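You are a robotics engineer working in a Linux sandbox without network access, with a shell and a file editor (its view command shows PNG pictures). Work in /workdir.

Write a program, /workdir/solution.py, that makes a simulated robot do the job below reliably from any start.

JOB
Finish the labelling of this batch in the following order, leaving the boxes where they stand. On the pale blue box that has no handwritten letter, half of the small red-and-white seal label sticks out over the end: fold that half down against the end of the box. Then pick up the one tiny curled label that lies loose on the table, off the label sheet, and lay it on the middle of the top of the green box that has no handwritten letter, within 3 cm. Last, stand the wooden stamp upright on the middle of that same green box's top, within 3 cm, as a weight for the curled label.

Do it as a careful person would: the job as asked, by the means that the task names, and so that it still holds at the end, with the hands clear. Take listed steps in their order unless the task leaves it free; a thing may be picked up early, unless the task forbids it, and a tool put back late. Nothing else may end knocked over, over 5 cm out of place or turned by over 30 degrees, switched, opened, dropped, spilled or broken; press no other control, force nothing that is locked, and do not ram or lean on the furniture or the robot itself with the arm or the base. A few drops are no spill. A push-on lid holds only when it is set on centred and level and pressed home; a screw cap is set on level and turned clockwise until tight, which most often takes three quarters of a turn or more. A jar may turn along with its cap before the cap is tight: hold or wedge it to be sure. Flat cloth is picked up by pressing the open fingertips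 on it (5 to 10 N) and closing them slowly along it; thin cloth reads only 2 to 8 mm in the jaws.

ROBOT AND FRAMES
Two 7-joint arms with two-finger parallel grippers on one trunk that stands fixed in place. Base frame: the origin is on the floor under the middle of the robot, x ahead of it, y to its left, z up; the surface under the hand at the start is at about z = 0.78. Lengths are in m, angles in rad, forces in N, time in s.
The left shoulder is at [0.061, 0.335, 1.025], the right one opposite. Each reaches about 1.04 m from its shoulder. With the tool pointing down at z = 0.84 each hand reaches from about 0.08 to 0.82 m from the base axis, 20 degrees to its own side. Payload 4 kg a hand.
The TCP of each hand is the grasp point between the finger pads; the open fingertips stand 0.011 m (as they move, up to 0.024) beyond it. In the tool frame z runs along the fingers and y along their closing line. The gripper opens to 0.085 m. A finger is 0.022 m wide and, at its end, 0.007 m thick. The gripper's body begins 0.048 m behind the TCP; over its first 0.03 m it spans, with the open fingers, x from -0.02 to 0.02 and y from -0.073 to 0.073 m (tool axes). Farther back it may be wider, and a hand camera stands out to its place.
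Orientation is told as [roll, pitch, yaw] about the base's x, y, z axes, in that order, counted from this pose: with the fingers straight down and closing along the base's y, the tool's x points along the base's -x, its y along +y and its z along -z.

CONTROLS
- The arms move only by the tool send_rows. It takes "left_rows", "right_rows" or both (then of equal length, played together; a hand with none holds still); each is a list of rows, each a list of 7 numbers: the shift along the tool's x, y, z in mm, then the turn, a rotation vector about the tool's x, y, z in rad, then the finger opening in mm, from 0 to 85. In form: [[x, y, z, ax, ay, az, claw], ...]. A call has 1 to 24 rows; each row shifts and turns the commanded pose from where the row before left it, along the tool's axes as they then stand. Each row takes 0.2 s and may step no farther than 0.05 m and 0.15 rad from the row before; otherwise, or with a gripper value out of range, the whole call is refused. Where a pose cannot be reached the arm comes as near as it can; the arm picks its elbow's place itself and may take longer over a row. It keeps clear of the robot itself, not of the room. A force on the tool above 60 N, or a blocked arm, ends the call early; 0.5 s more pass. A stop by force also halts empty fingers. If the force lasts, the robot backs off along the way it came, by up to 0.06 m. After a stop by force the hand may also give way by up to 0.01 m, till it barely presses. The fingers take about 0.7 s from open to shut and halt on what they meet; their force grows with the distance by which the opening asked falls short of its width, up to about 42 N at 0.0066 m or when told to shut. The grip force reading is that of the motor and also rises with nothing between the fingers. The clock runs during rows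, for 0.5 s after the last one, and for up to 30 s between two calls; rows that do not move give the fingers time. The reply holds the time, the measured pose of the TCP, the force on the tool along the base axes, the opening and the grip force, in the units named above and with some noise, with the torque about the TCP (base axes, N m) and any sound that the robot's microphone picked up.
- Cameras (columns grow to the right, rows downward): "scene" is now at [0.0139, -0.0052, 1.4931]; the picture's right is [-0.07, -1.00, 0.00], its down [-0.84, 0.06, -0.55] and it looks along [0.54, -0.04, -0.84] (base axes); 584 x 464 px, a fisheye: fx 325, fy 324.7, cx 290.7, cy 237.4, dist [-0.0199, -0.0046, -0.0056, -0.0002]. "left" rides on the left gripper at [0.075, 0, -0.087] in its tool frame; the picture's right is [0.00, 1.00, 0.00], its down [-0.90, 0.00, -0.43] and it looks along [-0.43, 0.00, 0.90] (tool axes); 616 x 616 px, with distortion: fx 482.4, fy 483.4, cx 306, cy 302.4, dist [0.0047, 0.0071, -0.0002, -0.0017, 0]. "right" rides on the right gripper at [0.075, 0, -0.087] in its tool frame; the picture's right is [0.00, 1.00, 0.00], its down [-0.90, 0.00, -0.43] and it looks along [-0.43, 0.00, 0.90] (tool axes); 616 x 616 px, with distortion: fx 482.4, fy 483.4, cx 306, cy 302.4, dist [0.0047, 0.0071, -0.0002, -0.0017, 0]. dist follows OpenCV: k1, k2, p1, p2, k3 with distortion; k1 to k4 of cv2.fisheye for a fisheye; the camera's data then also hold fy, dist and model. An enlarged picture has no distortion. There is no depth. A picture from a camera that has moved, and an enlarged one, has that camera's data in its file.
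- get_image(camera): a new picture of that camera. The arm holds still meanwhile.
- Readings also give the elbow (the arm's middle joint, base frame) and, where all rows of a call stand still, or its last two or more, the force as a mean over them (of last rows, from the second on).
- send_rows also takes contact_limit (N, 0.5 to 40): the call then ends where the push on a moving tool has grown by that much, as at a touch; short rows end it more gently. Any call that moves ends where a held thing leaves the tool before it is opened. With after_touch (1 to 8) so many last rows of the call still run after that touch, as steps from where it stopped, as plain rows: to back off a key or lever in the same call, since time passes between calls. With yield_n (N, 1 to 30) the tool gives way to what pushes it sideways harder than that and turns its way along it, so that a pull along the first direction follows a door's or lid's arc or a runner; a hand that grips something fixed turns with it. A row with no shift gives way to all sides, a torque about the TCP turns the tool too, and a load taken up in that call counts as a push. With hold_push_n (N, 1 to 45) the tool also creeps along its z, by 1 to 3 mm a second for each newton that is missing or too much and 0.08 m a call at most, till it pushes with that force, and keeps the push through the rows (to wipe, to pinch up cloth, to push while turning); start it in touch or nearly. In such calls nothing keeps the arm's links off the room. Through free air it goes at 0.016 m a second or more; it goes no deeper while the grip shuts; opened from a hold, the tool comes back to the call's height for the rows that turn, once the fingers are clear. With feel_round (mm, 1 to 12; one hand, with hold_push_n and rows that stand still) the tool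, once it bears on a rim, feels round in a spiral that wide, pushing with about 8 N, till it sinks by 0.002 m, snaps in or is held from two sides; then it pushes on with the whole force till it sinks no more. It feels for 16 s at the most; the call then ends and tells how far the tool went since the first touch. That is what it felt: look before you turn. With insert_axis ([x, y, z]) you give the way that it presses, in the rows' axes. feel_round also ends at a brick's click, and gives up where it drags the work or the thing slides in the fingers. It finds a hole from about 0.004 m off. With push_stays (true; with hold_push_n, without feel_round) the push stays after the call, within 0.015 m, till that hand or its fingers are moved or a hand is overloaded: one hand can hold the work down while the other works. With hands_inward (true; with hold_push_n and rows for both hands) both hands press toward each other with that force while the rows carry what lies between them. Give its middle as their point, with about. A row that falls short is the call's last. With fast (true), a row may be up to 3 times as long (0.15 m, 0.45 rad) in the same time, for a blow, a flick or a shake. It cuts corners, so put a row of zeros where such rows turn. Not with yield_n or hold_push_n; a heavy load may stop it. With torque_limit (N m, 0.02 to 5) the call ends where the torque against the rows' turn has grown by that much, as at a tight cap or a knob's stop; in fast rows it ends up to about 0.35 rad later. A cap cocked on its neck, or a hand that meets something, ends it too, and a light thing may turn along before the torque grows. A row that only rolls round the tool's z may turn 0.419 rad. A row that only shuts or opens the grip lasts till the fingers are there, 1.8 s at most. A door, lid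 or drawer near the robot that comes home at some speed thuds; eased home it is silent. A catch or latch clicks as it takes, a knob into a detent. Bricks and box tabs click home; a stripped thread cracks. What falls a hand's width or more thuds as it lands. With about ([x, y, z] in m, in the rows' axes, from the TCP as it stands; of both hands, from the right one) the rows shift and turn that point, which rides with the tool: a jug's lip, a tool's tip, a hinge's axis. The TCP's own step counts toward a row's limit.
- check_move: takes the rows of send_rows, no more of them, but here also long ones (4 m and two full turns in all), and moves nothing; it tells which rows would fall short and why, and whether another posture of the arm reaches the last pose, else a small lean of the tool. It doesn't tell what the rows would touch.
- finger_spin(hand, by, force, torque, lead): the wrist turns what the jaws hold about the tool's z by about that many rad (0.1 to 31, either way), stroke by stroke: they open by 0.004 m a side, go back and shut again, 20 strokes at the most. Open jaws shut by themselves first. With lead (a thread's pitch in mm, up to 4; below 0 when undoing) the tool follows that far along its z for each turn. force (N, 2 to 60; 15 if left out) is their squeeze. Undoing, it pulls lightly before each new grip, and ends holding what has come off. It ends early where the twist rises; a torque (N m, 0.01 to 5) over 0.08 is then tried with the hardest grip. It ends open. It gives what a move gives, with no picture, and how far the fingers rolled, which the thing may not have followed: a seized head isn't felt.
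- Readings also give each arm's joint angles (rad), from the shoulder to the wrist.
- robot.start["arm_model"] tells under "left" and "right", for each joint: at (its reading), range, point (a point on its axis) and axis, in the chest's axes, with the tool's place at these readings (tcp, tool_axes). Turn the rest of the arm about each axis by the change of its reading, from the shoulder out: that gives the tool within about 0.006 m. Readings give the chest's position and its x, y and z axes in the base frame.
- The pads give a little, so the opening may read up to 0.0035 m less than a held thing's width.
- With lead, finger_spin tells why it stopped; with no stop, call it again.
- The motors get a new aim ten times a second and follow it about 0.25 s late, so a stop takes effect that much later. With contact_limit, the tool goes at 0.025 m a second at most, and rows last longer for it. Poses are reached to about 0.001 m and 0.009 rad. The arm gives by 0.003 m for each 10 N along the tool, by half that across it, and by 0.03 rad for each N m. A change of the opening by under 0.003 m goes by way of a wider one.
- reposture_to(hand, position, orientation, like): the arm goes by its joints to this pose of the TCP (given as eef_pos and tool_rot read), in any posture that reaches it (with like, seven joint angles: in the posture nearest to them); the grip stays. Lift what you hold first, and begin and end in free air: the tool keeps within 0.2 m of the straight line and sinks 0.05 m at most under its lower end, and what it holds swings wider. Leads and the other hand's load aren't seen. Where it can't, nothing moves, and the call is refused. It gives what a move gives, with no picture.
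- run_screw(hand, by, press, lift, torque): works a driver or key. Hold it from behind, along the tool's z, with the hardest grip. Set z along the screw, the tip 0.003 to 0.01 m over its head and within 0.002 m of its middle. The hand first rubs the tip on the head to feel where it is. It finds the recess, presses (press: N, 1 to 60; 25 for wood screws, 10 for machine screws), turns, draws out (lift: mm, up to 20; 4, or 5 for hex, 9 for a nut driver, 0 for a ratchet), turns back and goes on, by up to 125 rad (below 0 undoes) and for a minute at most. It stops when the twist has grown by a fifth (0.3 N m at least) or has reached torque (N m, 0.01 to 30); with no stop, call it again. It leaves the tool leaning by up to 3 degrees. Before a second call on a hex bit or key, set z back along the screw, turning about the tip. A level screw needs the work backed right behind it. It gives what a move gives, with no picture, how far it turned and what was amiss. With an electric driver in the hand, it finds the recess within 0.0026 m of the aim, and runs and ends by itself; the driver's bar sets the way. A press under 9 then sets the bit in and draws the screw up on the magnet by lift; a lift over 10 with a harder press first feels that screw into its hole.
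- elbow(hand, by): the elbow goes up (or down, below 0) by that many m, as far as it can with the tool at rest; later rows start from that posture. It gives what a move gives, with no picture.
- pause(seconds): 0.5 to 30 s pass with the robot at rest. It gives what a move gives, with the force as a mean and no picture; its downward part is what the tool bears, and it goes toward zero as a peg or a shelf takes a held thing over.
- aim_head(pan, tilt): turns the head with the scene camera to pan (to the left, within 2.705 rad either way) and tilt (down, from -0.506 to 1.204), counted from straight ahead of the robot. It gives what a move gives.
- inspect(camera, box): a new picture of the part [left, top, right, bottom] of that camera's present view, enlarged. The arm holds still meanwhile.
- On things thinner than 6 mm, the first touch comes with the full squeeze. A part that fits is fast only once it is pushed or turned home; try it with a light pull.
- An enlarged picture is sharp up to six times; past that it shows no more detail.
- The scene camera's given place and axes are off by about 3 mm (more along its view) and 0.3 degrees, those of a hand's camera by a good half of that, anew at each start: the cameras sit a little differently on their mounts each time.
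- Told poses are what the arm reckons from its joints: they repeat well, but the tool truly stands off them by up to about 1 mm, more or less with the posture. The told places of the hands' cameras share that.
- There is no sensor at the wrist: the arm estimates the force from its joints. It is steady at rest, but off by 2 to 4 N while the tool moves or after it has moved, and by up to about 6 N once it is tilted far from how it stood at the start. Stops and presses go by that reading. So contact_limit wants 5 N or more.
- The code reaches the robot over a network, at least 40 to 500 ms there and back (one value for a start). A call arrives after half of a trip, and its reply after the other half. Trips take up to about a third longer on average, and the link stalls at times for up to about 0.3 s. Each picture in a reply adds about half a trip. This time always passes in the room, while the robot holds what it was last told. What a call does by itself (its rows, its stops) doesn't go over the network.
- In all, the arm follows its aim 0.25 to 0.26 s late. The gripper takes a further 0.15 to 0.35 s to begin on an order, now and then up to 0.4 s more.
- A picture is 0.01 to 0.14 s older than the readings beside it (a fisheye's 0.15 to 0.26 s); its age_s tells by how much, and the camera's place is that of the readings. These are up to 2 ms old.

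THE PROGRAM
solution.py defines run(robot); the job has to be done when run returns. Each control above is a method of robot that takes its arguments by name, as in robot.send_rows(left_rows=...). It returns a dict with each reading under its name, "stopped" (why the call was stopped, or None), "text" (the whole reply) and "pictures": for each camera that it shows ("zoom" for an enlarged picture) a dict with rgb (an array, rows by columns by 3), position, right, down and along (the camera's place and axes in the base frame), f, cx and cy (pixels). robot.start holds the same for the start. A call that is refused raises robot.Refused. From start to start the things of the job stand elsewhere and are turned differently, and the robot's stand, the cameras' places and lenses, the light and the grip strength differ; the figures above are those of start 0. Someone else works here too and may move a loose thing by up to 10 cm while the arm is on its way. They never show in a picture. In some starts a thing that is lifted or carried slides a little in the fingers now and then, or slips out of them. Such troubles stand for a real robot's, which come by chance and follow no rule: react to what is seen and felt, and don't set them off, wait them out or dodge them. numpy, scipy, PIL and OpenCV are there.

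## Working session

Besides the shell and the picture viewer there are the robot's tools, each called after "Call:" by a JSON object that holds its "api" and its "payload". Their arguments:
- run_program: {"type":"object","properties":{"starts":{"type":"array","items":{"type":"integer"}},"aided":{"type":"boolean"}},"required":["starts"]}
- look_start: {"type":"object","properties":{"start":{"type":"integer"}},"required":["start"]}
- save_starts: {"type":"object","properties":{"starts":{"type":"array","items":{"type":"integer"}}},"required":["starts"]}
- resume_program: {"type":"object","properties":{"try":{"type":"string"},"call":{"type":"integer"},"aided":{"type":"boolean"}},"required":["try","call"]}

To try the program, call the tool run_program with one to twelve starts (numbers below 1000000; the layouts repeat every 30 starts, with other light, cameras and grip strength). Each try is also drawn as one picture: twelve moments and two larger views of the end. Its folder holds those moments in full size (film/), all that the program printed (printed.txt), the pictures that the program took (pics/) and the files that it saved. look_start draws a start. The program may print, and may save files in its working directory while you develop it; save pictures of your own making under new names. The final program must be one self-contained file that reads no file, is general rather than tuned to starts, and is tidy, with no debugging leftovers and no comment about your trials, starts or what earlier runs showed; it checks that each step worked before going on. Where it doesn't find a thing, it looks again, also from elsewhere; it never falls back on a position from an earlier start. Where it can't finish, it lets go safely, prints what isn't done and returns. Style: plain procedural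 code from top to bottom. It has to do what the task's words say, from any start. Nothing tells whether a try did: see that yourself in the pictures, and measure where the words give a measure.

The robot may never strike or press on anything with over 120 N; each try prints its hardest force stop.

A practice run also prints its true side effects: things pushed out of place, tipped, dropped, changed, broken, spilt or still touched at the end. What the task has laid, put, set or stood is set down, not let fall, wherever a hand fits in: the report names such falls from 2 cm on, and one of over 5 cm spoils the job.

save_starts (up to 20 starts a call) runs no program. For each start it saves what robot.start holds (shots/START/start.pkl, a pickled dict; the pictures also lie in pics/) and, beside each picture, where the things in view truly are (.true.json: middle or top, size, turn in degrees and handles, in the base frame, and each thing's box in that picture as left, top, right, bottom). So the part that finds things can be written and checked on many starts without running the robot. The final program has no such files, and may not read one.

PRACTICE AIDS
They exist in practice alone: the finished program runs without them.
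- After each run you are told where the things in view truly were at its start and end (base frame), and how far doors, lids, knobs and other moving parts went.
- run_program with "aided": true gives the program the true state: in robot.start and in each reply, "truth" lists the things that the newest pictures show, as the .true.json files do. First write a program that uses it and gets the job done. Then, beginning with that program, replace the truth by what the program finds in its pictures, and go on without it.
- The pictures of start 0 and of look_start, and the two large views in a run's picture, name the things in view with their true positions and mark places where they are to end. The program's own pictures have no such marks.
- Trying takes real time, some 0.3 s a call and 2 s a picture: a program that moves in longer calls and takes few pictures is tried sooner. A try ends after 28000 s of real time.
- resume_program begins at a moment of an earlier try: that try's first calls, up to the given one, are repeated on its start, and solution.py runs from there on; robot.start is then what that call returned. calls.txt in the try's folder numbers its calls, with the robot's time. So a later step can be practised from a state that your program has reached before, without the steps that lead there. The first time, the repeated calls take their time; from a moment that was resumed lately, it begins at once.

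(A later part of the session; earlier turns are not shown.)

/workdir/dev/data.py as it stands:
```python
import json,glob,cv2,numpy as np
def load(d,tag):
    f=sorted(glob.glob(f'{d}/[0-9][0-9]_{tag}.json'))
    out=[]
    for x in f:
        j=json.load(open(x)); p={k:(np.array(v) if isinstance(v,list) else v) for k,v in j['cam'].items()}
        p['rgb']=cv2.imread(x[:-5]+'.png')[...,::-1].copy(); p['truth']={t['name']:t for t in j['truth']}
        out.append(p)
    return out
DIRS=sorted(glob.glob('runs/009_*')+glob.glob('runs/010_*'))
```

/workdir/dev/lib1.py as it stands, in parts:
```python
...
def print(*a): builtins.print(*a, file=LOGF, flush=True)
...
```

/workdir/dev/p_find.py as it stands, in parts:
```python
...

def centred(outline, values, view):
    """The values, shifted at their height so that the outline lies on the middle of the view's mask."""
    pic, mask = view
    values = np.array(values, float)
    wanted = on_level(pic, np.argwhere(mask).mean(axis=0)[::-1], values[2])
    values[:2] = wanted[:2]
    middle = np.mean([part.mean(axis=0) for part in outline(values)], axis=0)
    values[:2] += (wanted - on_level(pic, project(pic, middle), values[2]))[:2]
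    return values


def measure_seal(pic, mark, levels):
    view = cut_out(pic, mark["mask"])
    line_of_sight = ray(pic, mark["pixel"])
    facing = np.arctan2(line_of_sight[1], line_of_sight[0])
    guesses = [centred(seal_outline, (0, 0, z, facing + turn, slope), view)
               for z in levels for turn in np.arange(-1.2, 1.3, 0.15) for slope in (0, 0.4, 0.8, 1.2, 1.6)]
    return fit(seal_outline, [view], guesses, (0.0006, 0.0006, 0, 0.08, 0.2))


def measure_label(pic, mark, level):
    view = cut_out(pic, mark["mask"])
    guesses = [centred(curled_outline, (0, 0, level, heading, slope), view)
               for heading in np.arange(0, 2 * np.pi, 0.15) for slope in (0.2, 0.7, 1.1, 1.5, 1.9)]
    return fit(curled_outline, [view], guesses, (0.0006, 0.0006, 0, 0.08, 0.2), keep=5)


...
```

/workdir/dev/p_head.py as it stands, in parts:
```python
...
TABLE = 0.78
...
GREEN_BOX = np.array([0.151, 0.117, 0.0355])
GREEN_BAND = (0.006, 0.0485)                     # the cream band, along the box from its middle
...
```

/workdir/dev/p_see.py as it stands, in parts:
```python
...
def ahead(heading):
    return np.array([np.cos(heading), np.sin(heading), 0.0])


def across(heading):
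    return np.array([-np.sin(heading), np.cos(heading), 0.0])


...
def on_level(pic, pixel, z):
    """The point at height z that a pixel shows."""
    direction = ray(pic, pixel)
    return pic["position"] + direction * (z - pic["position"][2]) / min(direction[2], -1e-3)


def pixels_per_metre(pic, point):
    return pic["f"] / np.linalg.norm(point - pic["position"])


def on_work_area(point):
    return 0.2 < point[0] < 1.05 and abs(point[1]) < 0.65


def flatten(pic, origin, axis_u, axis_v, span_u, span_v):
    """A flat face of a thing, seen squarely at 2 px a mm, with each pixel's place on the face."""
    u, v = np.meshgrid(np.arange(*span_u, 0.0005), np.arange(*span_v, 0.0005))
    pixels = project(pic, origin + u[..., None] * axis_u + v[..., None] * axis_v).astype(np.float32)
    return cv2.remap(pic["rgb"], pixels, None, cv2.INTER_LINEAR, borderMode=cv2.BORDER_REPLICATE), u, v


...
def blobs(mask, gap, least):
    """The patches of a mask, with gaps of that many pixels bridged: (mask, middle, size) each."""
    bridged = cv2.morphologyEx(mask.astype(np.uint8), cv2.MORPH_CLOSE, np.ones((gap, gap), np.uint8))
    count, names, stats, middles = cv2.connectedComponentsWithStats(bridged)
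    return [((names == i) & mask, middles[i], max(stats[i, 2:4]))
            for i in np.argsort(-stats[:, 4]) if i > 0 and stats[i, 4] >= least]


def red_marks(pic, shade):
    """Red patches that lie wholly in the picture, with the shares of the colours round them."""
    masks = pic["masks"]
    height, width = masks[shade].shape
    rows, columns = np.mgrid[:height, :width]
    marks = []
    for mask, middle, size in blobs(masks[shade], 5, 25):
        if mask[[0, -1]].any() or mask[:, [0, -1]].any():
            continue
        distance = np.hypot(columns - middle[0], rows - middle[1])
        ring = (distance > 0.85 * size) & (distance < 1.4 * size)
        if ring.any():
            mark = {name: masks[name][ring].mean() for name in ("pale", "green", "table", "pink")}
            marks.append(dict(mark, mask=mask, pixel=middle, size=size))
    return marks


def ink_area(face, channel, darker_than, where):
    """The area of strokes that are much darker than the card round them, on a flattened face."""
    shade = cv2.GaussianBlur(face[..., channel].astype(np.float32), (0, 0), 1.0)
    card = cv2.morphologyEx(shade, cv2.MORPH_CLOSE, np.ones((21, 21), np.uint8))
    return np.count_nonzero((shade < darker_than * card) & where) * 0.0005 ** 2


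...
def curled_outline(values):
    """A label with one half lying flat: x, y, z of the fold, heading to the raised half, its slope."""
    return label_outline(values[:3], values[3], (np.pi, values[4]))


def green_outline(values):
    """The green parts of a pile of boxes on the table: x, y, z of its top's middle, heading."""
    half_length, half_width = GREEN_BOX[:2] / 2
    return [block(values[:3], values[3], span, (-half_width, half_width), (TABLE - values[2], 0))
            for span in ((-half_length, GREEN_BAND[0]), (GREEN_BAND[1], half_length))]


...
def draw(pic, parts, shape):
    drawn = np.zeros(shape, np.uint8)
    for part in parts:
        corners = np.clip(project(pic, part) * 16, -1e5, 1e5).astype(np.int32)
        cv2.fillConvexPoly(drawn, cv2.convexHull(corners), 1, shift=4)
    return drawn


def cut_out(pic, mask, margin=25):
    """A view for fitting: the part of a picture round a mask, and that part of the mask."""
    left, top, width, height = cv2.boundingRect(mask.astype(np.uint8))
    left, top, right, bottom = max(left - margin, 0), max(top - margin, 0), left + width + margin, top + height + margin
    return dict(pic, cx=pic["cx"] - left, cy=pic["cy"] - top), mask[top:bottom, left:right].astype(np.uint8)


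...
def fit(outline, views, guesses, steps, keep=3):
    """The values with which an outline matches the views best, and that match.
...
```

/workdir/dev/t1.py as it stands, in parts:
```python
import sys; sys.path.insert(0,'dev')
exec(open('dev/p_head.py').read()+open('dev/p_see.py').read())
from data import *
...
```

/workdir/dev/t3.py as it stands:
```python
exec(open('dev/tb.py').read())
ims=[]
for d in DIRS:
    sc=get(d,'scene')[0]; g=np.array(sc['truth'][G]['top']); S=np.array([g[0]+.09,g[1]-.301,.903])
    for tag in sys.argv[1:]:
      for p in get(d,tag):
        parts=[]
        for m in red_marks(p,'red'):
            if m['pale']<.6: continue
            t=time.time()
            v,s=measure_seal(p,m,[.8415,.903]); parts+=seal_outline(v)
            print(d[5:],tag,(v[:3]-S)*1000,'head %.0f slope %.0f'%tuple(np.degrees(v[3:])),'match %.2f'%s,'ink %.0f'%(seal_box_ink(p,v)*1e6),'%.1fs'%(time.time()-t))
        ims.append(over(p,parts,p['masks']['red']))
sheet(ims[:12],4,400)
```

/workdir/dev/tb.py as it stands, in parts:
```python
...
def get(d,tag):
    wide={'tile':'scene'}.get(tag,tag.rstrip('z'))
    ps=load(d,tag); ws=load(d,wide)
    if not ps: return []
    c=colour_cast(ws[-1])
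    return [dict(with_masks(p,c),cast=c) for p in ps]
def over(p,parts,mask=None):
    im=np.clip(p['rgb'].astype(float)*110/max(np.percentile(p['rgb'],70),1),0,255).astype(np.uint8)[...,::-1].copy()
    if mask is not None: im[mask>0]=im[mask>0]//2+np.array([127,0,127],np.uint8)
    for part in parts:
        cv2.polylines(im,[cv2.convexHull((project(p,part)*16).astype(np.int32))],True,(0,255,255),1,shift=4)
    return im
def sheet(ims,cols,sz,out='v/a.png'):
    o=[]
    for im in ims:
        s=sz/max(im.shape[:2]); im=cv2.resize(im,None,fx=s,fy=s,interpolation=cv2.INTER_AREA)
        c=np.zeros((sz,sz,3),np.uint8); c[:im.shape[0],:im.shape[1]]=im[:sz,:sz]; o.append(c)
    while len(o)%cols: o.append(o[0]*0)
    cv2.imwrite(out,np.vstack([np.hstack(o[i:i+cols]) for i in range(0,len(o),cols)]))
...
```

```bash
cd /workdir && python3 dev/t3.py sealAz sealBz sealdonez; cat > dev/t4.py <<'EOF'
exec(open('dev/tb.py').read())
ims=[]
for d in DIRS:
    for tag in sys.argv[1:]:
      for p in get(d,tag):
        parts=[]; t=p['truth'].get(L)
        if not t: print(d,tag,'no truth'); continue
        yaw=np.radians(t['yaw']); h=np.array(t['centre'])+.0045*np.array([np.sin(yaw),-np.cos(yaw),0])
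        for m in red_marks(p,'red'):
            if m['size']<30: continue
            t0=time.time()
            v,s=measure_label(p,m,.78 if tag[:3]=='lab' else .8155); parts+=curled_outline(v)
            print(d[5:],tag,(v[:3]-h)*1000,'head %.0f (%.0f) slope %.0f'%(np.degrees(v[3]),t['yaw']-90,np.degrees(v[4])),'tilt',t['tilt'],'match %.2f'%s,'%.1fs'%(time.time()-t0))
        ims.append(over(p,parts,p['masks']['red']))
sheet(ims[:12],4,400)
EOF
python3 dev/t4.py labAz labCz laidz laidAz
```

```text
009_start2 sealAz [ 0.013 -0.981  0.   ] head 4 slope 67 match 0.94 ink 0 0.3s
009_start2 sealBz [ 0.636 -0.466  0.   ] head 6 slope 66 match 0.94 ink 0 0.2s
009_start2 sealdonez [-4.205 -2.962  0.   ] head 55 slope 77 match 0.52 ink 21 0.2s
009_start2 sealdonez [ 1.339 -0.115  0.   ] head 5 slope -1 match 0.78 ink 0 0.2s
009_start28 sealAz [-2.944  1.454  0.   ] head 4 slope 66 match 0.94 ink 0 0.3s
009_start28 sealBz [-2.878 -0.828  0.   ] head 6 slope 66 match 0.94 ink 0 0.3s
009_start28 sealdonez [-7.804 -3.643  0.   ] head 57 slope 76 match 0.52 ink 21 0.2s
009_start28 sealdonez [-1.115 -0.408  0.   ] head 6 slope -6 match 0.79 ink 0 0.2s
009_start5 sealAz [0.55  1.283 0.   ] head 1 slope 61 match 0.92 ink 0 0.3s
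009_start5 sealBz [-0.525  1.413  0.   ] head 9 slope 59 match 0.91 ink 0 0.2s
009_start5 sealdonez [-5.227 -1.023  0.   ] head 52 slope 74 match 0.52 ink 20 0.2s
009_start5 sealdonez [1.705 1.516 0.   ] head -0 slope 33 match 0.44 ink 9 0.2s
010_start108 sealAz [-0.365 -0.419  0.   ] head 4 slope 65 match 0.94 ink 0 0.2s
010_start108 sealBz [-0.782 -0.057  0.   ] head 7 slope 65 match 0.94 ink 0 0.2s
010_start108 sealdonez [-5.832 -2.945  0.   ] head 56 slope 77 match 0.52 ink 20 0.2s
010_start108 sealdonez [0.557 0.257 0.   ] head 6 slope -4 match 0.78 ink 0 0.2s
010_start36 sealAz [-0.868 -0.034  0.   ] head 2 slope 63 match 0.93 ink 0 0.2s
010_start36 sealBz [-0.355 -0.836  0.   ] head 9 slope 60 match 0.92 ink 0 0.2s
010_start36 sealdonez [-5.607 -3.696  0.   ] head 53 slope 77 match 0.52 ink 23 0.2s
010_start36 sealdonez [ 2.678 -0.503  0.   ] head 1 slope 33 match 0.44 ink 7 0.2s
010_start37 sealAz [ 1.897 -0.394  0.   ] head 2 slope 63 match 0.94 ink 0 0.2s
010_start37 sealBz [-0.151  0.871  0.   ] head 7 slope 63 match 0.95 ink 0 0.2s
010_start37 sealdonez [-5.256 -2.22   0.   ] head 54 slope 81 match 0.52 ink 21 0.2s
010_start37 sealdonez [0.721 0.702 0.   ] head 6 slope -1 match 0.79 ink 0 0.3s
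010_start40 sealAz [-3.312 -1.233  0.   ] head 2 slope 63 match 0.93 ink 0 0.2s
010_start40 sealBz [-2.405 -2.819  0.   ] head 9 slope 59 match 0.93 ink 13 0.3s
010_start40 sealdonez [-2.185 -2.723  0.   ] head 7 slope 140 match 0.93 ink 0 0.2s
010_start40 sealdonez [ 0.382 -2.496  0.   ] head -1 slope 30 match 0.45 ink 6 0.2s
010_start46 sealAz [-1.659  0.896  0.   ] head 5 slope 68 match 0.95 ink 0 0.2s
010_start46 sealBz [-0.727  1.141  0.   ] head 5 slope 67 match 0.95 ink 0 0.2s
010_start46 sealdonez [-5.655 -1.337  0.   ] head 55 slope 80 match 0.52 ink 21 0.2s
010_start46 sealdonez [0.89  1.775 0.   ] head 6 slope -5 match 0.80 ink 2 0.2s
010_start50 sealAz [-2.751  1.343  0.   ] head 4 slope 65 match 0.92 ink 0 0.2s
010_start50 sealBz [-3.58  -1.292  0.   ] head 6 slope 66 match 0.95 ink 0 0.2s
010_start50 sealdonez [-8.746 -3.946  0.   ] head 56 slope 79 match 0.52 ink 19 0.2s
010_start50 sealdonez [-3.171 -1.007  0.   ] head 5 slope -1 match 0.79 ink 4 0.2s
010_start54 sealAz [-1.871 -1.551  0.   ] head 4 slope 66 match 0.92 ink 0 0.2s
010_start54 sealBz [ 0.163 -1.536  0.   ] head 7 slope 61 match 0.93 ink 11 0.2s
010_start54 sealdonez [-0.098 -1.682  0.   ] head 7 slope 70 match 0.80 ink 14 0.2s
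010_start54 sealdonez [ 1.742 -1.189  0.   ] head 5 slope -5 match 0.78 ink 12 0.2s
010_start63 sealAz [-0.787 -1.186  0.   ] head -0 slope 60 match 0.91 ink 0 0.2s
010_start63 sealBz [-0.139 -0.522  0.   ] head 11 slope 57 match 0.92 ink 0 0.2s
010_start63 sealdonez [-5.623 -3.467  0.   ] head 51 slope 79 match 0.52 ink 22 0.2s
010_start63 sealdonez [ 1.889 -0.429  0.   ] head -2 slope 25 match 0.44 ink 5 0.2s
010_start72 sealAz [0.675 0.119 0.   ] head 1 slope 63 match 0.92 ink 0 0.2s
010_start72 sealBz [-0.053  1.132  0.   ] head 9 slope 59 match 0.92 ink 0 0.2s
010_start72 sealdonez [0.001 0.673 0.   ] head 8 slope 92 match 0.80 ink 0 0.2s
010_start72 sealdonez [1.589 1.09  0.   ] head 5 slope -3 match 0.77 ink 0 0.2s
009_start2 labAz [-0.803  2.365  0.   ] head 24 (25) slope 65 tilt 0 match 0.91 0.3s
009_start2 labCz [-0.952 -0.888  0.   ] head 26 (25) slope 65 tilt 0 match 0.89 0.3s
009_start2 laidz [-4.991 -2.475 -0.5  ] head 26 (26) slope -2 tilt 0 match 0.56 0.3s
009_start2 laidAz [-0.67   2.623 -0.5  ] head 25 (26) slope 93 tilt 0 match 0.90 0.3s
009_start28 labAz [-2.489 -1.597  0.   ] head 25 (25) slope 69 tilt 0 match 0.94 0.3s
009_start28 labCz [ 2.397 -0.846  0.   ] head 25 (25) slope 67 tilt 0 match 0.90 0.3s
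009_start28 laidz [-1.548 -3.259 -0.5  ] head 25 (25) slope 3 tilt 0 match 0.55 0.3s
009_start28 laidAz [-2.726 -1.944 -0.5  ] head 25 (25) slope 95 tilt 0 match 0.90 0.3s
009_start5 labAz [0.277 0.877 0.   ] head 24 (25) slope 66 tilt 0 match 0.92 0.3s
009_start5 labCz [-1.743 -0.921  0.   ] head 25 (25) slope 66 tilt 0 match 0.90 0.3s
009_start5 laidz [-10.155  -5.846  -0.5  ] head 208 (26) slope 108 tilt 0 match 0.61 0.3s
009_start5 laidAz [-6.771 -3.641 -0.5  ] head 205 (26) slope 77 tilt 0 match 0.66 0.3s
010_start108 labAz [ 1.297 -3.266  0.   ] head 25 (25) slope 67 tilt 0 match 0.94 0.3s
010_start108 labCz [0.832 2.56  0.   ] head 25 (25) slope 67 tilt 0 match 0.91 0.3s
010_start108 laidz [-3.173  0.99  -0.5  ] head 24 (24) slope 2 tilt 0 match 0.54 0.3s
010_start108 laidAz [-4.107 -5.18  -0.5  ] head 203 (24) slope 57 tilt 0 match 0.64 0.3s
010_start36 labAz [ 2.043 -0.844  0.   ] head 24 (25) slope 65 tilt 0 match 0.91 0.3s
010_start36 labCz [-0.128  1.579  0.   ] head 25 (25) slope 67 tilt 0 match 0.89 0.3s
010_start36 laidz [-4.476 -0.003 -0.5  ] head 207 (26) slope -2 tilt 0 match 0.54 0.3s
010_start36 laidAz [ 1.311 -1.059 -0.5  ] head 25 (26) slope 94 tilt 0 match 0.86 0.3s
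010_start37 labAz [1.23  0.772 0.   ] head 25 (25) slope 68 tilt 0 match 0.94 0.3s
010_start37 labCz [-0.143  1.418  0.   ] head 25 (25) slope 67 tilt 0 match 0.88 0.3s
010_start37 laidz [-3.599 -0.723 -0.5  ] head 25 (25) slope 0 tilt 0 match 0.51 0.2s
010_start37 laidAz [-5.674 -2.959 -0.5  ] head 203 (25) slope 82 tilt 0 match 0.65 0.3s
010_start40 labAz [0.868 2.062 0.   ] head 24 (25) slope 66 tilt 0 match 0.92 0.3s
010_start40 labCz [-1.449  0.844  0.   ] head 26 (25) slope 66 tilt 0 match 0.91 0.3s
010_start40 laidz [-4.975 -1.413 -0.5  ] head 26 (25) slope -1 tilt 0 match 0.57 0.3s
010_start40 laidAz [ 1.748  1.531 -0.5  ] head 25 (25) slope 94 tilt 0 match 0.90 0.3s
010_start46 labAz [1.977 1.667 0.   ] head 24 (25) slope 68 tilt 0 match 0.94 0.3s
010_start46 labCz [-2.147  0.258  0.   ] head 25 (25) slope 67 tilt 0 match 0.90 0.3s
010_start46 laidz [-6.564 -1.687 -0.5  ] head 25 (26) slope 0 tilt 0 match 0.54 0.2s
010_start46 laidAz [ 1.657  0.971 -0.5  ] head 25 (26) slope 93 tilt 0 match 0.89 0.3s
010_start50 labAz [1.192 1.124 0.   ] head 25 (25) slope 65 tilt 0 match 0.91 0.3s
010_start50 labCz [-2.436  0.006  0.   ] head 26 (25) slope 64 tilt 0 match 0.89 0.3s
010_start50 laidz [-6.699 -1.278 -0.5  ] head 26 (25) slope -2 tilt 0 match 0.56 0.3s
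010_start50 laidAz [ 1.226  0.998 -0.5  ] head 25 (25) slope 96 tilt 0 match 0.89 0.3s
010_start54 labAz [0.643 0.165 0.   ] head 25 (25) slope 68 tilt 0 match 0.94 0.3s
010_start54 labCz [0.98  0.254 0.   ] head 26 (25) slope 66 tilt 0 match 0.90 0.3s
010_start54 laidz [-3.024 -2.26  -0.5  ] head 25 (25) slope 1 tilt 0 match 0.56 0.3s
010_start54 laidAz [ 0.396 -0.27  -0.5  ] head 25 (25) slope 97 tilt 0 match 0.91 0.3s
010_start63 labAz [-0.1    0.933  0.   ] head 25 (25) slope 68 tilt 0 match 0.94 0.3s
010_start63 labCz [-1.261 -0.69   0.   ] head 25 (25) slope 67 tilt 0 match 0.91 0.3s
010_start63 laidz [-5.885 -1.581 -0.5  ] head 205 (25) slope 3 tilt 0 match 0.54 0.3s
010_start63 laidAz [-6.052 -0.845 -0.5  ] head 205 (25) slope 60 tilt 0 match 0.65 0.3s
010_start72 labAz [ 0.19  -0.975  0.   ] head 24 (25) slope 66 tilt 0 match 0.93 0.3s
010_start72 labCz [0.328 0.847 0.   ] head 25 (25) slope 66 tilt 0 match 0.92 0.3s
010_start72 laidz [-3.478 -1.13  -0.5  ] head 26 (25) slope -1 tilt 0 match 0.56 0.3s
010_start72 laidAz [-5.2   -3.218 -0.5  ] head 202 (25) slope 55 tilt 0 match 0.66 0.3s
```

```bash
cd /workdir && python3 - <<'EOF'
s=open('dev/p_see.py').read()
a=s.index('def red_marks('); b=s.index('def ink_area(')
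s=s[:a]+'''def red_marks(pic, shade, level):
    """Label-sized red patches at about this height, with the shares of the colours round them."""
    masks = pic["masks"]
    height, width = masks[shade].shape
    rows, columns = np.mgrid[:height, :width]
    gap = int(0.002 * pixels_per_metre(pic, on_level(pic, (width / 2, height / 2), level))) + 3
    marks = []
    for mask, middle, size in blobs(masks[shade], gap, 12):
        place = on_level(pic, middle, level)
        whole = not (mask[[0, -1]].any() or mask[:, [0, -1]].any())
        if whole and on_work_area(place) and 0.008 < size / pixels_per_metre(pic, place) < 0.028:
            distance = np.hypot(columns - middle[0], rows - middle[1])
            ring = (distance > 0.7 * size) & (distance < 1.2 * size)
            shares = {name: masks[name][ring].mean() for name in ("pale", "green", "table", "pink")}
            marks.append(dict(shares, mask=mask, pixel=middle, place=place))
    return marks


'''+s[b:]
open('dev/p_see.py','w').write(s)
EOF
sed -i "s/red_marks(p,'red')/red_marks(p,'red',.903)/" dev/t3.py; sed -i "s/red_marks(p,'red')/red_marks(p,'red',.78 if tag[:3]=='lab' else .8155)/; s/if m\['size'\]<30: continue/pass/" dev/t4.py
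python3 dev/t3.py sealdonez; python3 dev/t4.py laidz laidAz
```

```text
009_start2 sealdonez [ 0.461 -0.346  0.   ] head 5 slope 3 match 0.91 ink 0 0.2s
009_start28 sealdonez [-2.867 -0.8    0.   ] head 5 slope 3 match 0.91 ink 0 0.2s
009_start5 sealdonez [-1.136  1.225  0.   ] head 6 slope 6 match 0.89 ink 0 0.2s
010_start108 sealdonez [-0.807 -0.115  0.   ] head 5 slope 4 match 0.91 ink 0 0.2s
010_start36 sealdonez [-0.121 -0.806  0.   ] head 6 slope 6 match 0.89 ink 0 0.2s
010_start37 sealdonez [-0.223  0.523  0.   ] head 5 slope 5 match 0.92 ink 0 0.2s
010_start40 sealdonez [-2.148 -2.736  0.   ] head 6 slope 6 match 0.90 ink 0 0.2s
010_start46 sealdonez [-0.616  1.422  0.   ] head 5 slope 3 match 0.93 ink 1 0.2s
010_start50 sealdonez [-3.963 -1.223  0.   ] head 5 slope 3 match 0.92 ink 1 0.2s
010_start54 sealdonez [-0.025 -1.693  0.   ] head 5 slope 5 match 0.90 ink 12 0.2s
010_start63 sealdonez [-0.254 -0.68   0.   ] head 6 slope 6 match 0.89 ink 0 0.2s
010_start72 sealdonez [0.141 0.761 0.   ] head 6 slope 5 match 0.88 ink 0 0.2s
009_start2 laidz [-5.01  -2.469 -0.5  ] head 26 (26) slope -2 tilt 0 match 0.55 0.3s
009_start2 laidAz [-0.495  2.697 -0.5  ] head 26 (26) slope 95 tilt 0 match 0.87 0.3s
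009_start28 laidz [-1.685 -3.332 -0.5  ] head 25 (25) slope 4 tilt 0 match 0.52 0.2s
009_start28 laidAz [-2.553 -1.892 -0.5  ] head 24 (25) slope 96 tilt 0 match 0.87 0.3s
009_start5 laidz [-10.155  -5.846  -0.5  ] head 208 (26) slope 108 tilt 0 match 0.61 0.3s
009_start5 laidAz [-6.807 -3.65  -0.5  ] head 205 (26) slope 78 tilt 0 match 0.66 0.3s
010_start108 laidz [-3.208  1.229 -0.5  ] head 25 (24) slope -10 tilt 0 match 0.51 0.2s
010_start108 laidAz [-4.107 -5.182 -0.5  ] head 203 (24) slope 58 tilt 0 match 0.62 0.3s
010_start36 laidz [-4.476 -0.003 -0.5  ] head 207 (26) slope -2 tilt 0 match 0.54 0.3s
010_start36 laidAz [-2.073 -2.357 -0.5  ] head 195 (26) slope 36 tilt 0 match 0.60 0.3s
010_start37 laidz [-3.679 -0.617 -0.5  ] head 25 (25) slope -2 tilt 0 match 0.48 0.2s
010_start37 laidAz [-5.399 -2.894 -0.5  ] head 204 (25) slope 81 tilt 0 match 0.65 0.3s
010_start40 laidz [-4.975 -1.413 -0.5  ] head 26 (25) slope -1 tilt 0 match 0.57 0.3s
010_start40 laidAz [ 1.874  1.483 -0.5  ] head 24 (25) slope 95 tilt 0 match 0.87 0.3s
010_start46 laidz [-6.564 -1.573 -0.5  ] head 24 (26) slope 1 tilt 0 match 0.51 0.3s
010_start46 laidAz [-2.862 -0.81  -0.5  ] head 197 (26) slope 50 tilt 0 match 0.64 0.3s
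010_start50 laidz [-6.839 -1.217 -0.5  ] head 26 (25) slope -3 tilt 0 match 0.55 0.3s
010_start50 laidAz [ 1.288  1.078 -0.5  ] head 24 (25) slope 96 tilt 0 match 0.86 0.3s
010_start54 laidz [-3.243 -2.243 -0.5  ] head 205 (25) slope 1 tilt 0 match 0.54 0.3s
010_start54 laidAz [-4.255 -2.102 -0.5  ] head 197 (25) slope 49 tilt 0 match 0.69 0.3s
010_start63 laidz [-5.777 -1.683 -0.5  ] head 205 (25) slope 66 tilt 0 match 0.55 0.2s
010_start63 laidAz [-6.258 -0.923 -0.5  ] head 204 (25) slope 62 tilt 0 match 0.64 0.3s
010_start72 laidz [-3.566 -1.124 -0.5  ] head 25 (25) slope -0 tilt 0 match 0.55 0.3s
010_start72 laidAz [-5.258 -3.379 -0.5  ] head 204 (25) slope 57 tilt 0 match 0.65 0.3s
```

```bash
cd /workdir && python3 - <<'EOF'
s=open('dev/p_find.py').read()
a=s.index('def centred('); b=s.index('def measure_seal(')
s=s[:a]+'''def middle_of(mask):
    moments = cv2.moments(mask.astype(np.uint8))
    return np.array([moments["m10"], moments["m01"]]) / max(moments["m00"], 1)


def centred(outline, values, view):
    """The values, shifted at their height so that the outline lies on the middle of the view's mask."""
    pic, mask = view
    wanted = on_level(pic, middle_of(mask), values[2])
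    values = np.array([*wanted, *values[3:]])
    for _ in range(2):
        values[:3] += wanted - on_level(pic, middle_of(draw(pic, outline(values), mask.shape)), values[2])
    return values


'''+s[b:]
open('dev/p_find.py','w').write(s)
EOF
python3 dev/t4.py laidz laidAz
```

```text
009_start2 laidz [-1.188 -0.594 -0.5  ] head 26 (26) slope 91 tilt 0 match 0.83 0.3s
009_start2 laidAz [-0.495  2.689 -0.5  ] head 26 (26) slope 95 tilt 0 match 0.87 0.3s
009_start28 laidz [ 2.242 -1.154 -0.5  ] head 26 (25) slope 94 tilt 0 match 0.80 0.3s
009_start28 laidAz [-2.562 -1.907 -0.5  ] head 24 (25) slope 96 tilt 0 match 0.87 0.3s
009_start5 laidz [-9.694 -5.58  -0.5  ] head 208 (26) slope 105 tilt 0 match 0.61 0.3s
009_start5 laidAz [ 0.792 -0.092 -0.5  ] head 26 (26) slope 114 tilt 0 match 0.86 0.4s
010_start108 laidz [-7.391 -0.674 -0.5  ] head 205 (24) slope 105 tilt 0 match 0.59 0.3s
010_start108 laidAz [ 1.424 -2.841 -0.5  ] head 24 (24) slope 95 tilt 0 match 0.85 0.4s
010_start36 laidz [-0.572  1.923 -0.5  ] head 26 (26) slope 95 tilt 0 match 0.84 0.3s
010_start36 laidAz [ 1.491 -0.946 -0.5  ] head 25 (26) slope 96 tilt 0 match 0.84 0.3s
010_start37 laidz [-7.593 -2.396 -0.5  ] head 205 (25) slope 104 tilt 0 match 0.56 0.3s
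010_start37 laidAz [ 2.12   0.475 -0.5  ] head 25 (25) slope 108 tilt 0 match 0.85 0.3s
010_start40 laidz [-1.164  0.411 -0.5  ] head 26 (25) slope 93 tilt 0 match 0.87 0.3s
010_start40 laidAz [ 1.847  1.665 -0.5  ] head 25 (25) slope 96 tilt 0 match 0.88 0.3s
010_start46 laidz [-10.89   -3.459  -0.5  ] head 205 (26) slope 107 tilt 0 match 0.59 0.3s
010_start46 laidAz [ 1.876  1.123 -0.5  ] head 25 (26) slope 95 tilt 0 match 0.86 0.3s
010_start50 laidz [-10.993  -3.264  -0.5  ] head 206 (25) slope 105 tilt 0 match 0.62 0.3s
010_start50 laidAz [ 1.337  1.126 -0.5  ] head 25 (25) slope 97 tilt 0 match 0.87 0.3s
010_start54 laidz [-7.242 -4.199 -0.5  ] head 206 (25) slope 105 tilt 0 match 0.61 0.3s
010_start54 laidAz [ 0.561 -0.156 -0.5  ] head 25 (25) slope 98 tilt 0 match 0.88 0.4s
010_start63 laidz [-10.385  -4.022  -0.5  ] head 209 (25) slope 109 tilt 0 match 0.58 0.3s
010_start63 laidAz [ 0.071  1.962 -0.5  ] head 25 (25) slope 102 tilt 0 match 0.86 0.3s
010_start72 laidz [ 0.4    0.855 -0.5  ] head 25 (25) slope 91 tilt 0 match 0.83 0.3s
010_start72 laidAz [ 0.216 -0.932 -0.5  ] head 25 (25) slope 96 tilt 0 match 0.87 0.3s
```

```bash
cd /workdir && cat >> dev/p_find.py <<'EOF'


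def measure_green(pic, mask, tops):
    """The pile of green boxes that fits the mask best, given some places where its top may be."""
    view = cut_out(pic, mask)
    guesses = [(*top, heading) for top in tops for heading in np.arange(0, 2 * np.pi, np.pi / 8)]
    return fit(green_outline, [view], guesses, (0.008, 0.008, 0, 0.15), keep=6)[0]


def green_piles(pic):
    """The piles of green boxes in a picture, each taken out of the mask when it has been fitted."""
    mask = np.zeros_like(pic["masks"]["green"])
    for patch, middle, _ in blobs(pic["masks"]["green"], 3, 50):
        if on_work_area(on_level(pic, middle, TABLE)):
            mask |= patch
    piles = []
    while mask.any() and len(piles) < 4:
        pixels = np.argwhere(mask)[:, ::-1]
        tops = [on_level(pic, pixel, TABLE + count * GREEN_BOX[2])
                for pixel in pixels[np.linspace(0, len(pixels) - 1, 60).astype(int)] for count in (1, 2)]
        pile = measure_green(pic, mask, tops)
        drawn = draw(pic, green_outline(pile), mask.shape) > 0
        if mask[drawn].mean() < 0.6:
            break
        piles.append(pile)
        mask &= ~drawn
    return piles


def green_box_ink(pic, pile):
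    """The area of black strokes on the top of a pile, outside the printed band and wattage."""
    half_length, half_width = GREEN_BOX[:2] / 2 - 0.005
    face, u, v = flatten(pic, pile[:3], ahead(pile[3]), across(pile[3]),
                         (-half_length, half_length), (-half_width, half_width))
    return ink_area(face, 1, 0.45, (u < GREEN_BAND[0]) | ((u > GREEN_BAND[1]) & (np.abs(v) > 0.025)))
EOF
cat > dev/t5.py <<'EOF'
exec(open('dev/tb.py').read())
ims=[]
for d in DIRS:
    sc=get(d,'scene')[0]; g=np.array(sc['truth'][G]['top'])
    for tag in sys.argv[1:]:
      for p in get(d,tag):
        t0=time.time(); parts=[]
        for v in green_piles(p):
            parts+=green_outline(v); dr=draw(p,green_outline(v),p['rgb'].shape[:2])>0
            print(d[5:],tag,(v[:3]-g)*1000,'head %.0f'%np.degrees(v[3]),'cover %.2f'%p['masks']['green'][dr].mean(),'ink %.0f'%(green_box_ink(p,v)*1e6),'%.1fs'%(time.time()-t0))
        im=over(p,parts)
        ims.append(im[110:260,200:400] if tag=='scene' else im)
sheet(ims[:24],6,270)
EOF
python3 dev/t5.py scene green
```

```text
009_start2 scene [10.868  3.902 -0.5  ] head 271 cover 0.88 ink 0 1.4s
009_start2 scene [170.198 -87.906  35.   ] head 185 cover 0.71 ink 0 1.4s
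009_start2 green [-0.045  3.069 -0.5  ] head 272 cover 0.94 ink 0 1.4s
009_start2 green [162.436 -85.026  35.   ] head 181 cover 0.63 ink 16 1.4s
009_start28 scene [-1.502 -6.184 -0.5  ] head 273 cover 0.92 ink 0 1.4s
009_start28 scene [156.846 -97.494  35.   ] head 183 cover 0.70 ink 0 1.4s
009_start28 green [-2.257 -1.334 -0.5  ] head 272 cover 0.92 ink 0 1.4s
009_start28 green [155.954 -89.799  35.   ] head 183 cover 0.67 ink 48 1.4s
009_start5 scene [ 3.348  2.569 -0.5  ] head 273 cover 0.90 ink 0 1.4s
009_start5 scene [163.563 -88.171  35.   ] head 1 cover 0.69 ink 0 1.4s
009_start5 green [ 0.602  0.54  -0.5  ] head 272 cover 0.91 ink 0 1.4s
009_start5 green [160.756 -91.715  35.   ] head 186 cover 0.72 ink 44 1.4s
010_start108 scene [ 7.989 -2.862 -0.5  ] head 272 cover 0.92 ink 0 1.4s
010_start108 scene [166.926 -92.627  35.   ] head 184 cover 0.69 ink 0 1.4s
010_start108 green [ 1.292 -2.654 -0.5  ] head 272 cover 0.91 ink 0 1.4s
010_start108 green [160.883 -94.275  35.   ] head 186 cover 0.71 ink 34 1.4s
010_start36 scene [ 9.227  4.544 -0.5  ] head 272 cover 0.93 ink 0 1.4s
010_start36 scene [167.329 -87.22   35.   ] head 183 cover 0.68 ink 0 1.4s
010_start36 green [ 2.38  -1.228 -0.5  ] head 272 cover 0.91 ink 0 1.4s
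010_start36 green [165.064 -95.022  35.   ] head 185 cover 0.72 ink 3 1.5s
010_start37 scene [ 1.679  1.758 -0.5  ] head 272 cover 0.92 ink 0 1.4s
010_start37 scene [162.366 -88.883  35.   ] head 182 cover 0.69 ink 0 1.4s
010_start37 green [ 1.452  0.016 -0.5  ] head 272 cover 0.90 ink 0 1.4s
010_start37 green [160.373 -90.866  35.   ] head 186 cover 0.71 ink 12 1.4s
010_start40 scene [-4.681 -0.707 -0.5  ] head 273 cover 0.92 ink 0 1.4s
010_start40 scene [154.209 -91.123  35.   ] head 184 cover 0.69 ink 0 1.4s
010_start40 green [ 1.634  1.368 -0.5  ] head 272 cover 0.92 ink 0 1.4s
010_start40 green [164.428 -90.296  35.   ] head 184 cover 0.72 ink 52 1.4s
010_start46 scene [-0.858  1.39  -0.5  ] head 272 cover 0.93 ink 0 1.3s
010_start46 scene [155.84 -92.29  35.  ] head 183 cover 0.70 ink 0 1.4s
010_start46 green [ 2.59   1.124 -0.5  ] head 272 cover 0.91 ink 0 1.4s
010_start46 green [162.051 -90.382  35.   ] head 186 cover 0.71 ink 44 1.4s
010_start50 scene [ 9.574  5.15  -0.5  ] head 271 cover 0.89 ink 0 1.4s
010_start50 scene [167.2   -88.352  35.   ] head 186 cover 0.71 ink 0 1.4s
010_start50 green [ 1.904  1.456 -0.5  ] head 272 cover 0.94 ink 0 1.4s
010_start50 green [165.585 -86.285  35.   ] head 180 cover 0.65 ink 35 1.4s
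010_start54 scene [ 2.495  4.122 -0.5  ] head 272 cover 0.90 ink 0 1.4s
010_start54 scene [161.75  -90.194  35.   ] head 187 cover 0.72 ink 0 1.4s
010_start54 green [ 1.377 -0.163 -0.5  ] head 272 cover 0.93 ink 0 1.4s
010_start54 green [162.705 -85.473  35.   ] head 179 cover 0.65 ink 47 1.4s
010_start63 scene [ 0.537  1.541 -0.5  ] head 273 cover 0.91 ink 0 1.4s
010_start63 scene [155.837 -90.839  35.   ] head 184 cover 0.70 ink 0 1.4s
010_start63 green [ 0.241  1.343 -0.5  ] head 272 cover 0.92 ink 0 1.4s
010_start63 green [160.116 -87.173  35.   ] head 183 cover 0.69 ink 42 1.4s
010_start72 scene [-2.208 -3.659 -0.5  ] head 272 cover 0.93 ink 0 1.4s
010_start72 scene [152.872 -94.913  35.   ] head 183 cover 0.71 ink 0 1.4s
010_start72 green [ 0.242 -1.331 -0.5  ] head 272 cover 0.92 ink 0 1.5s
010_start72 green [160.226 -94.498  35.   ] head 185 cover 0.72 ink 59 1.5s
```

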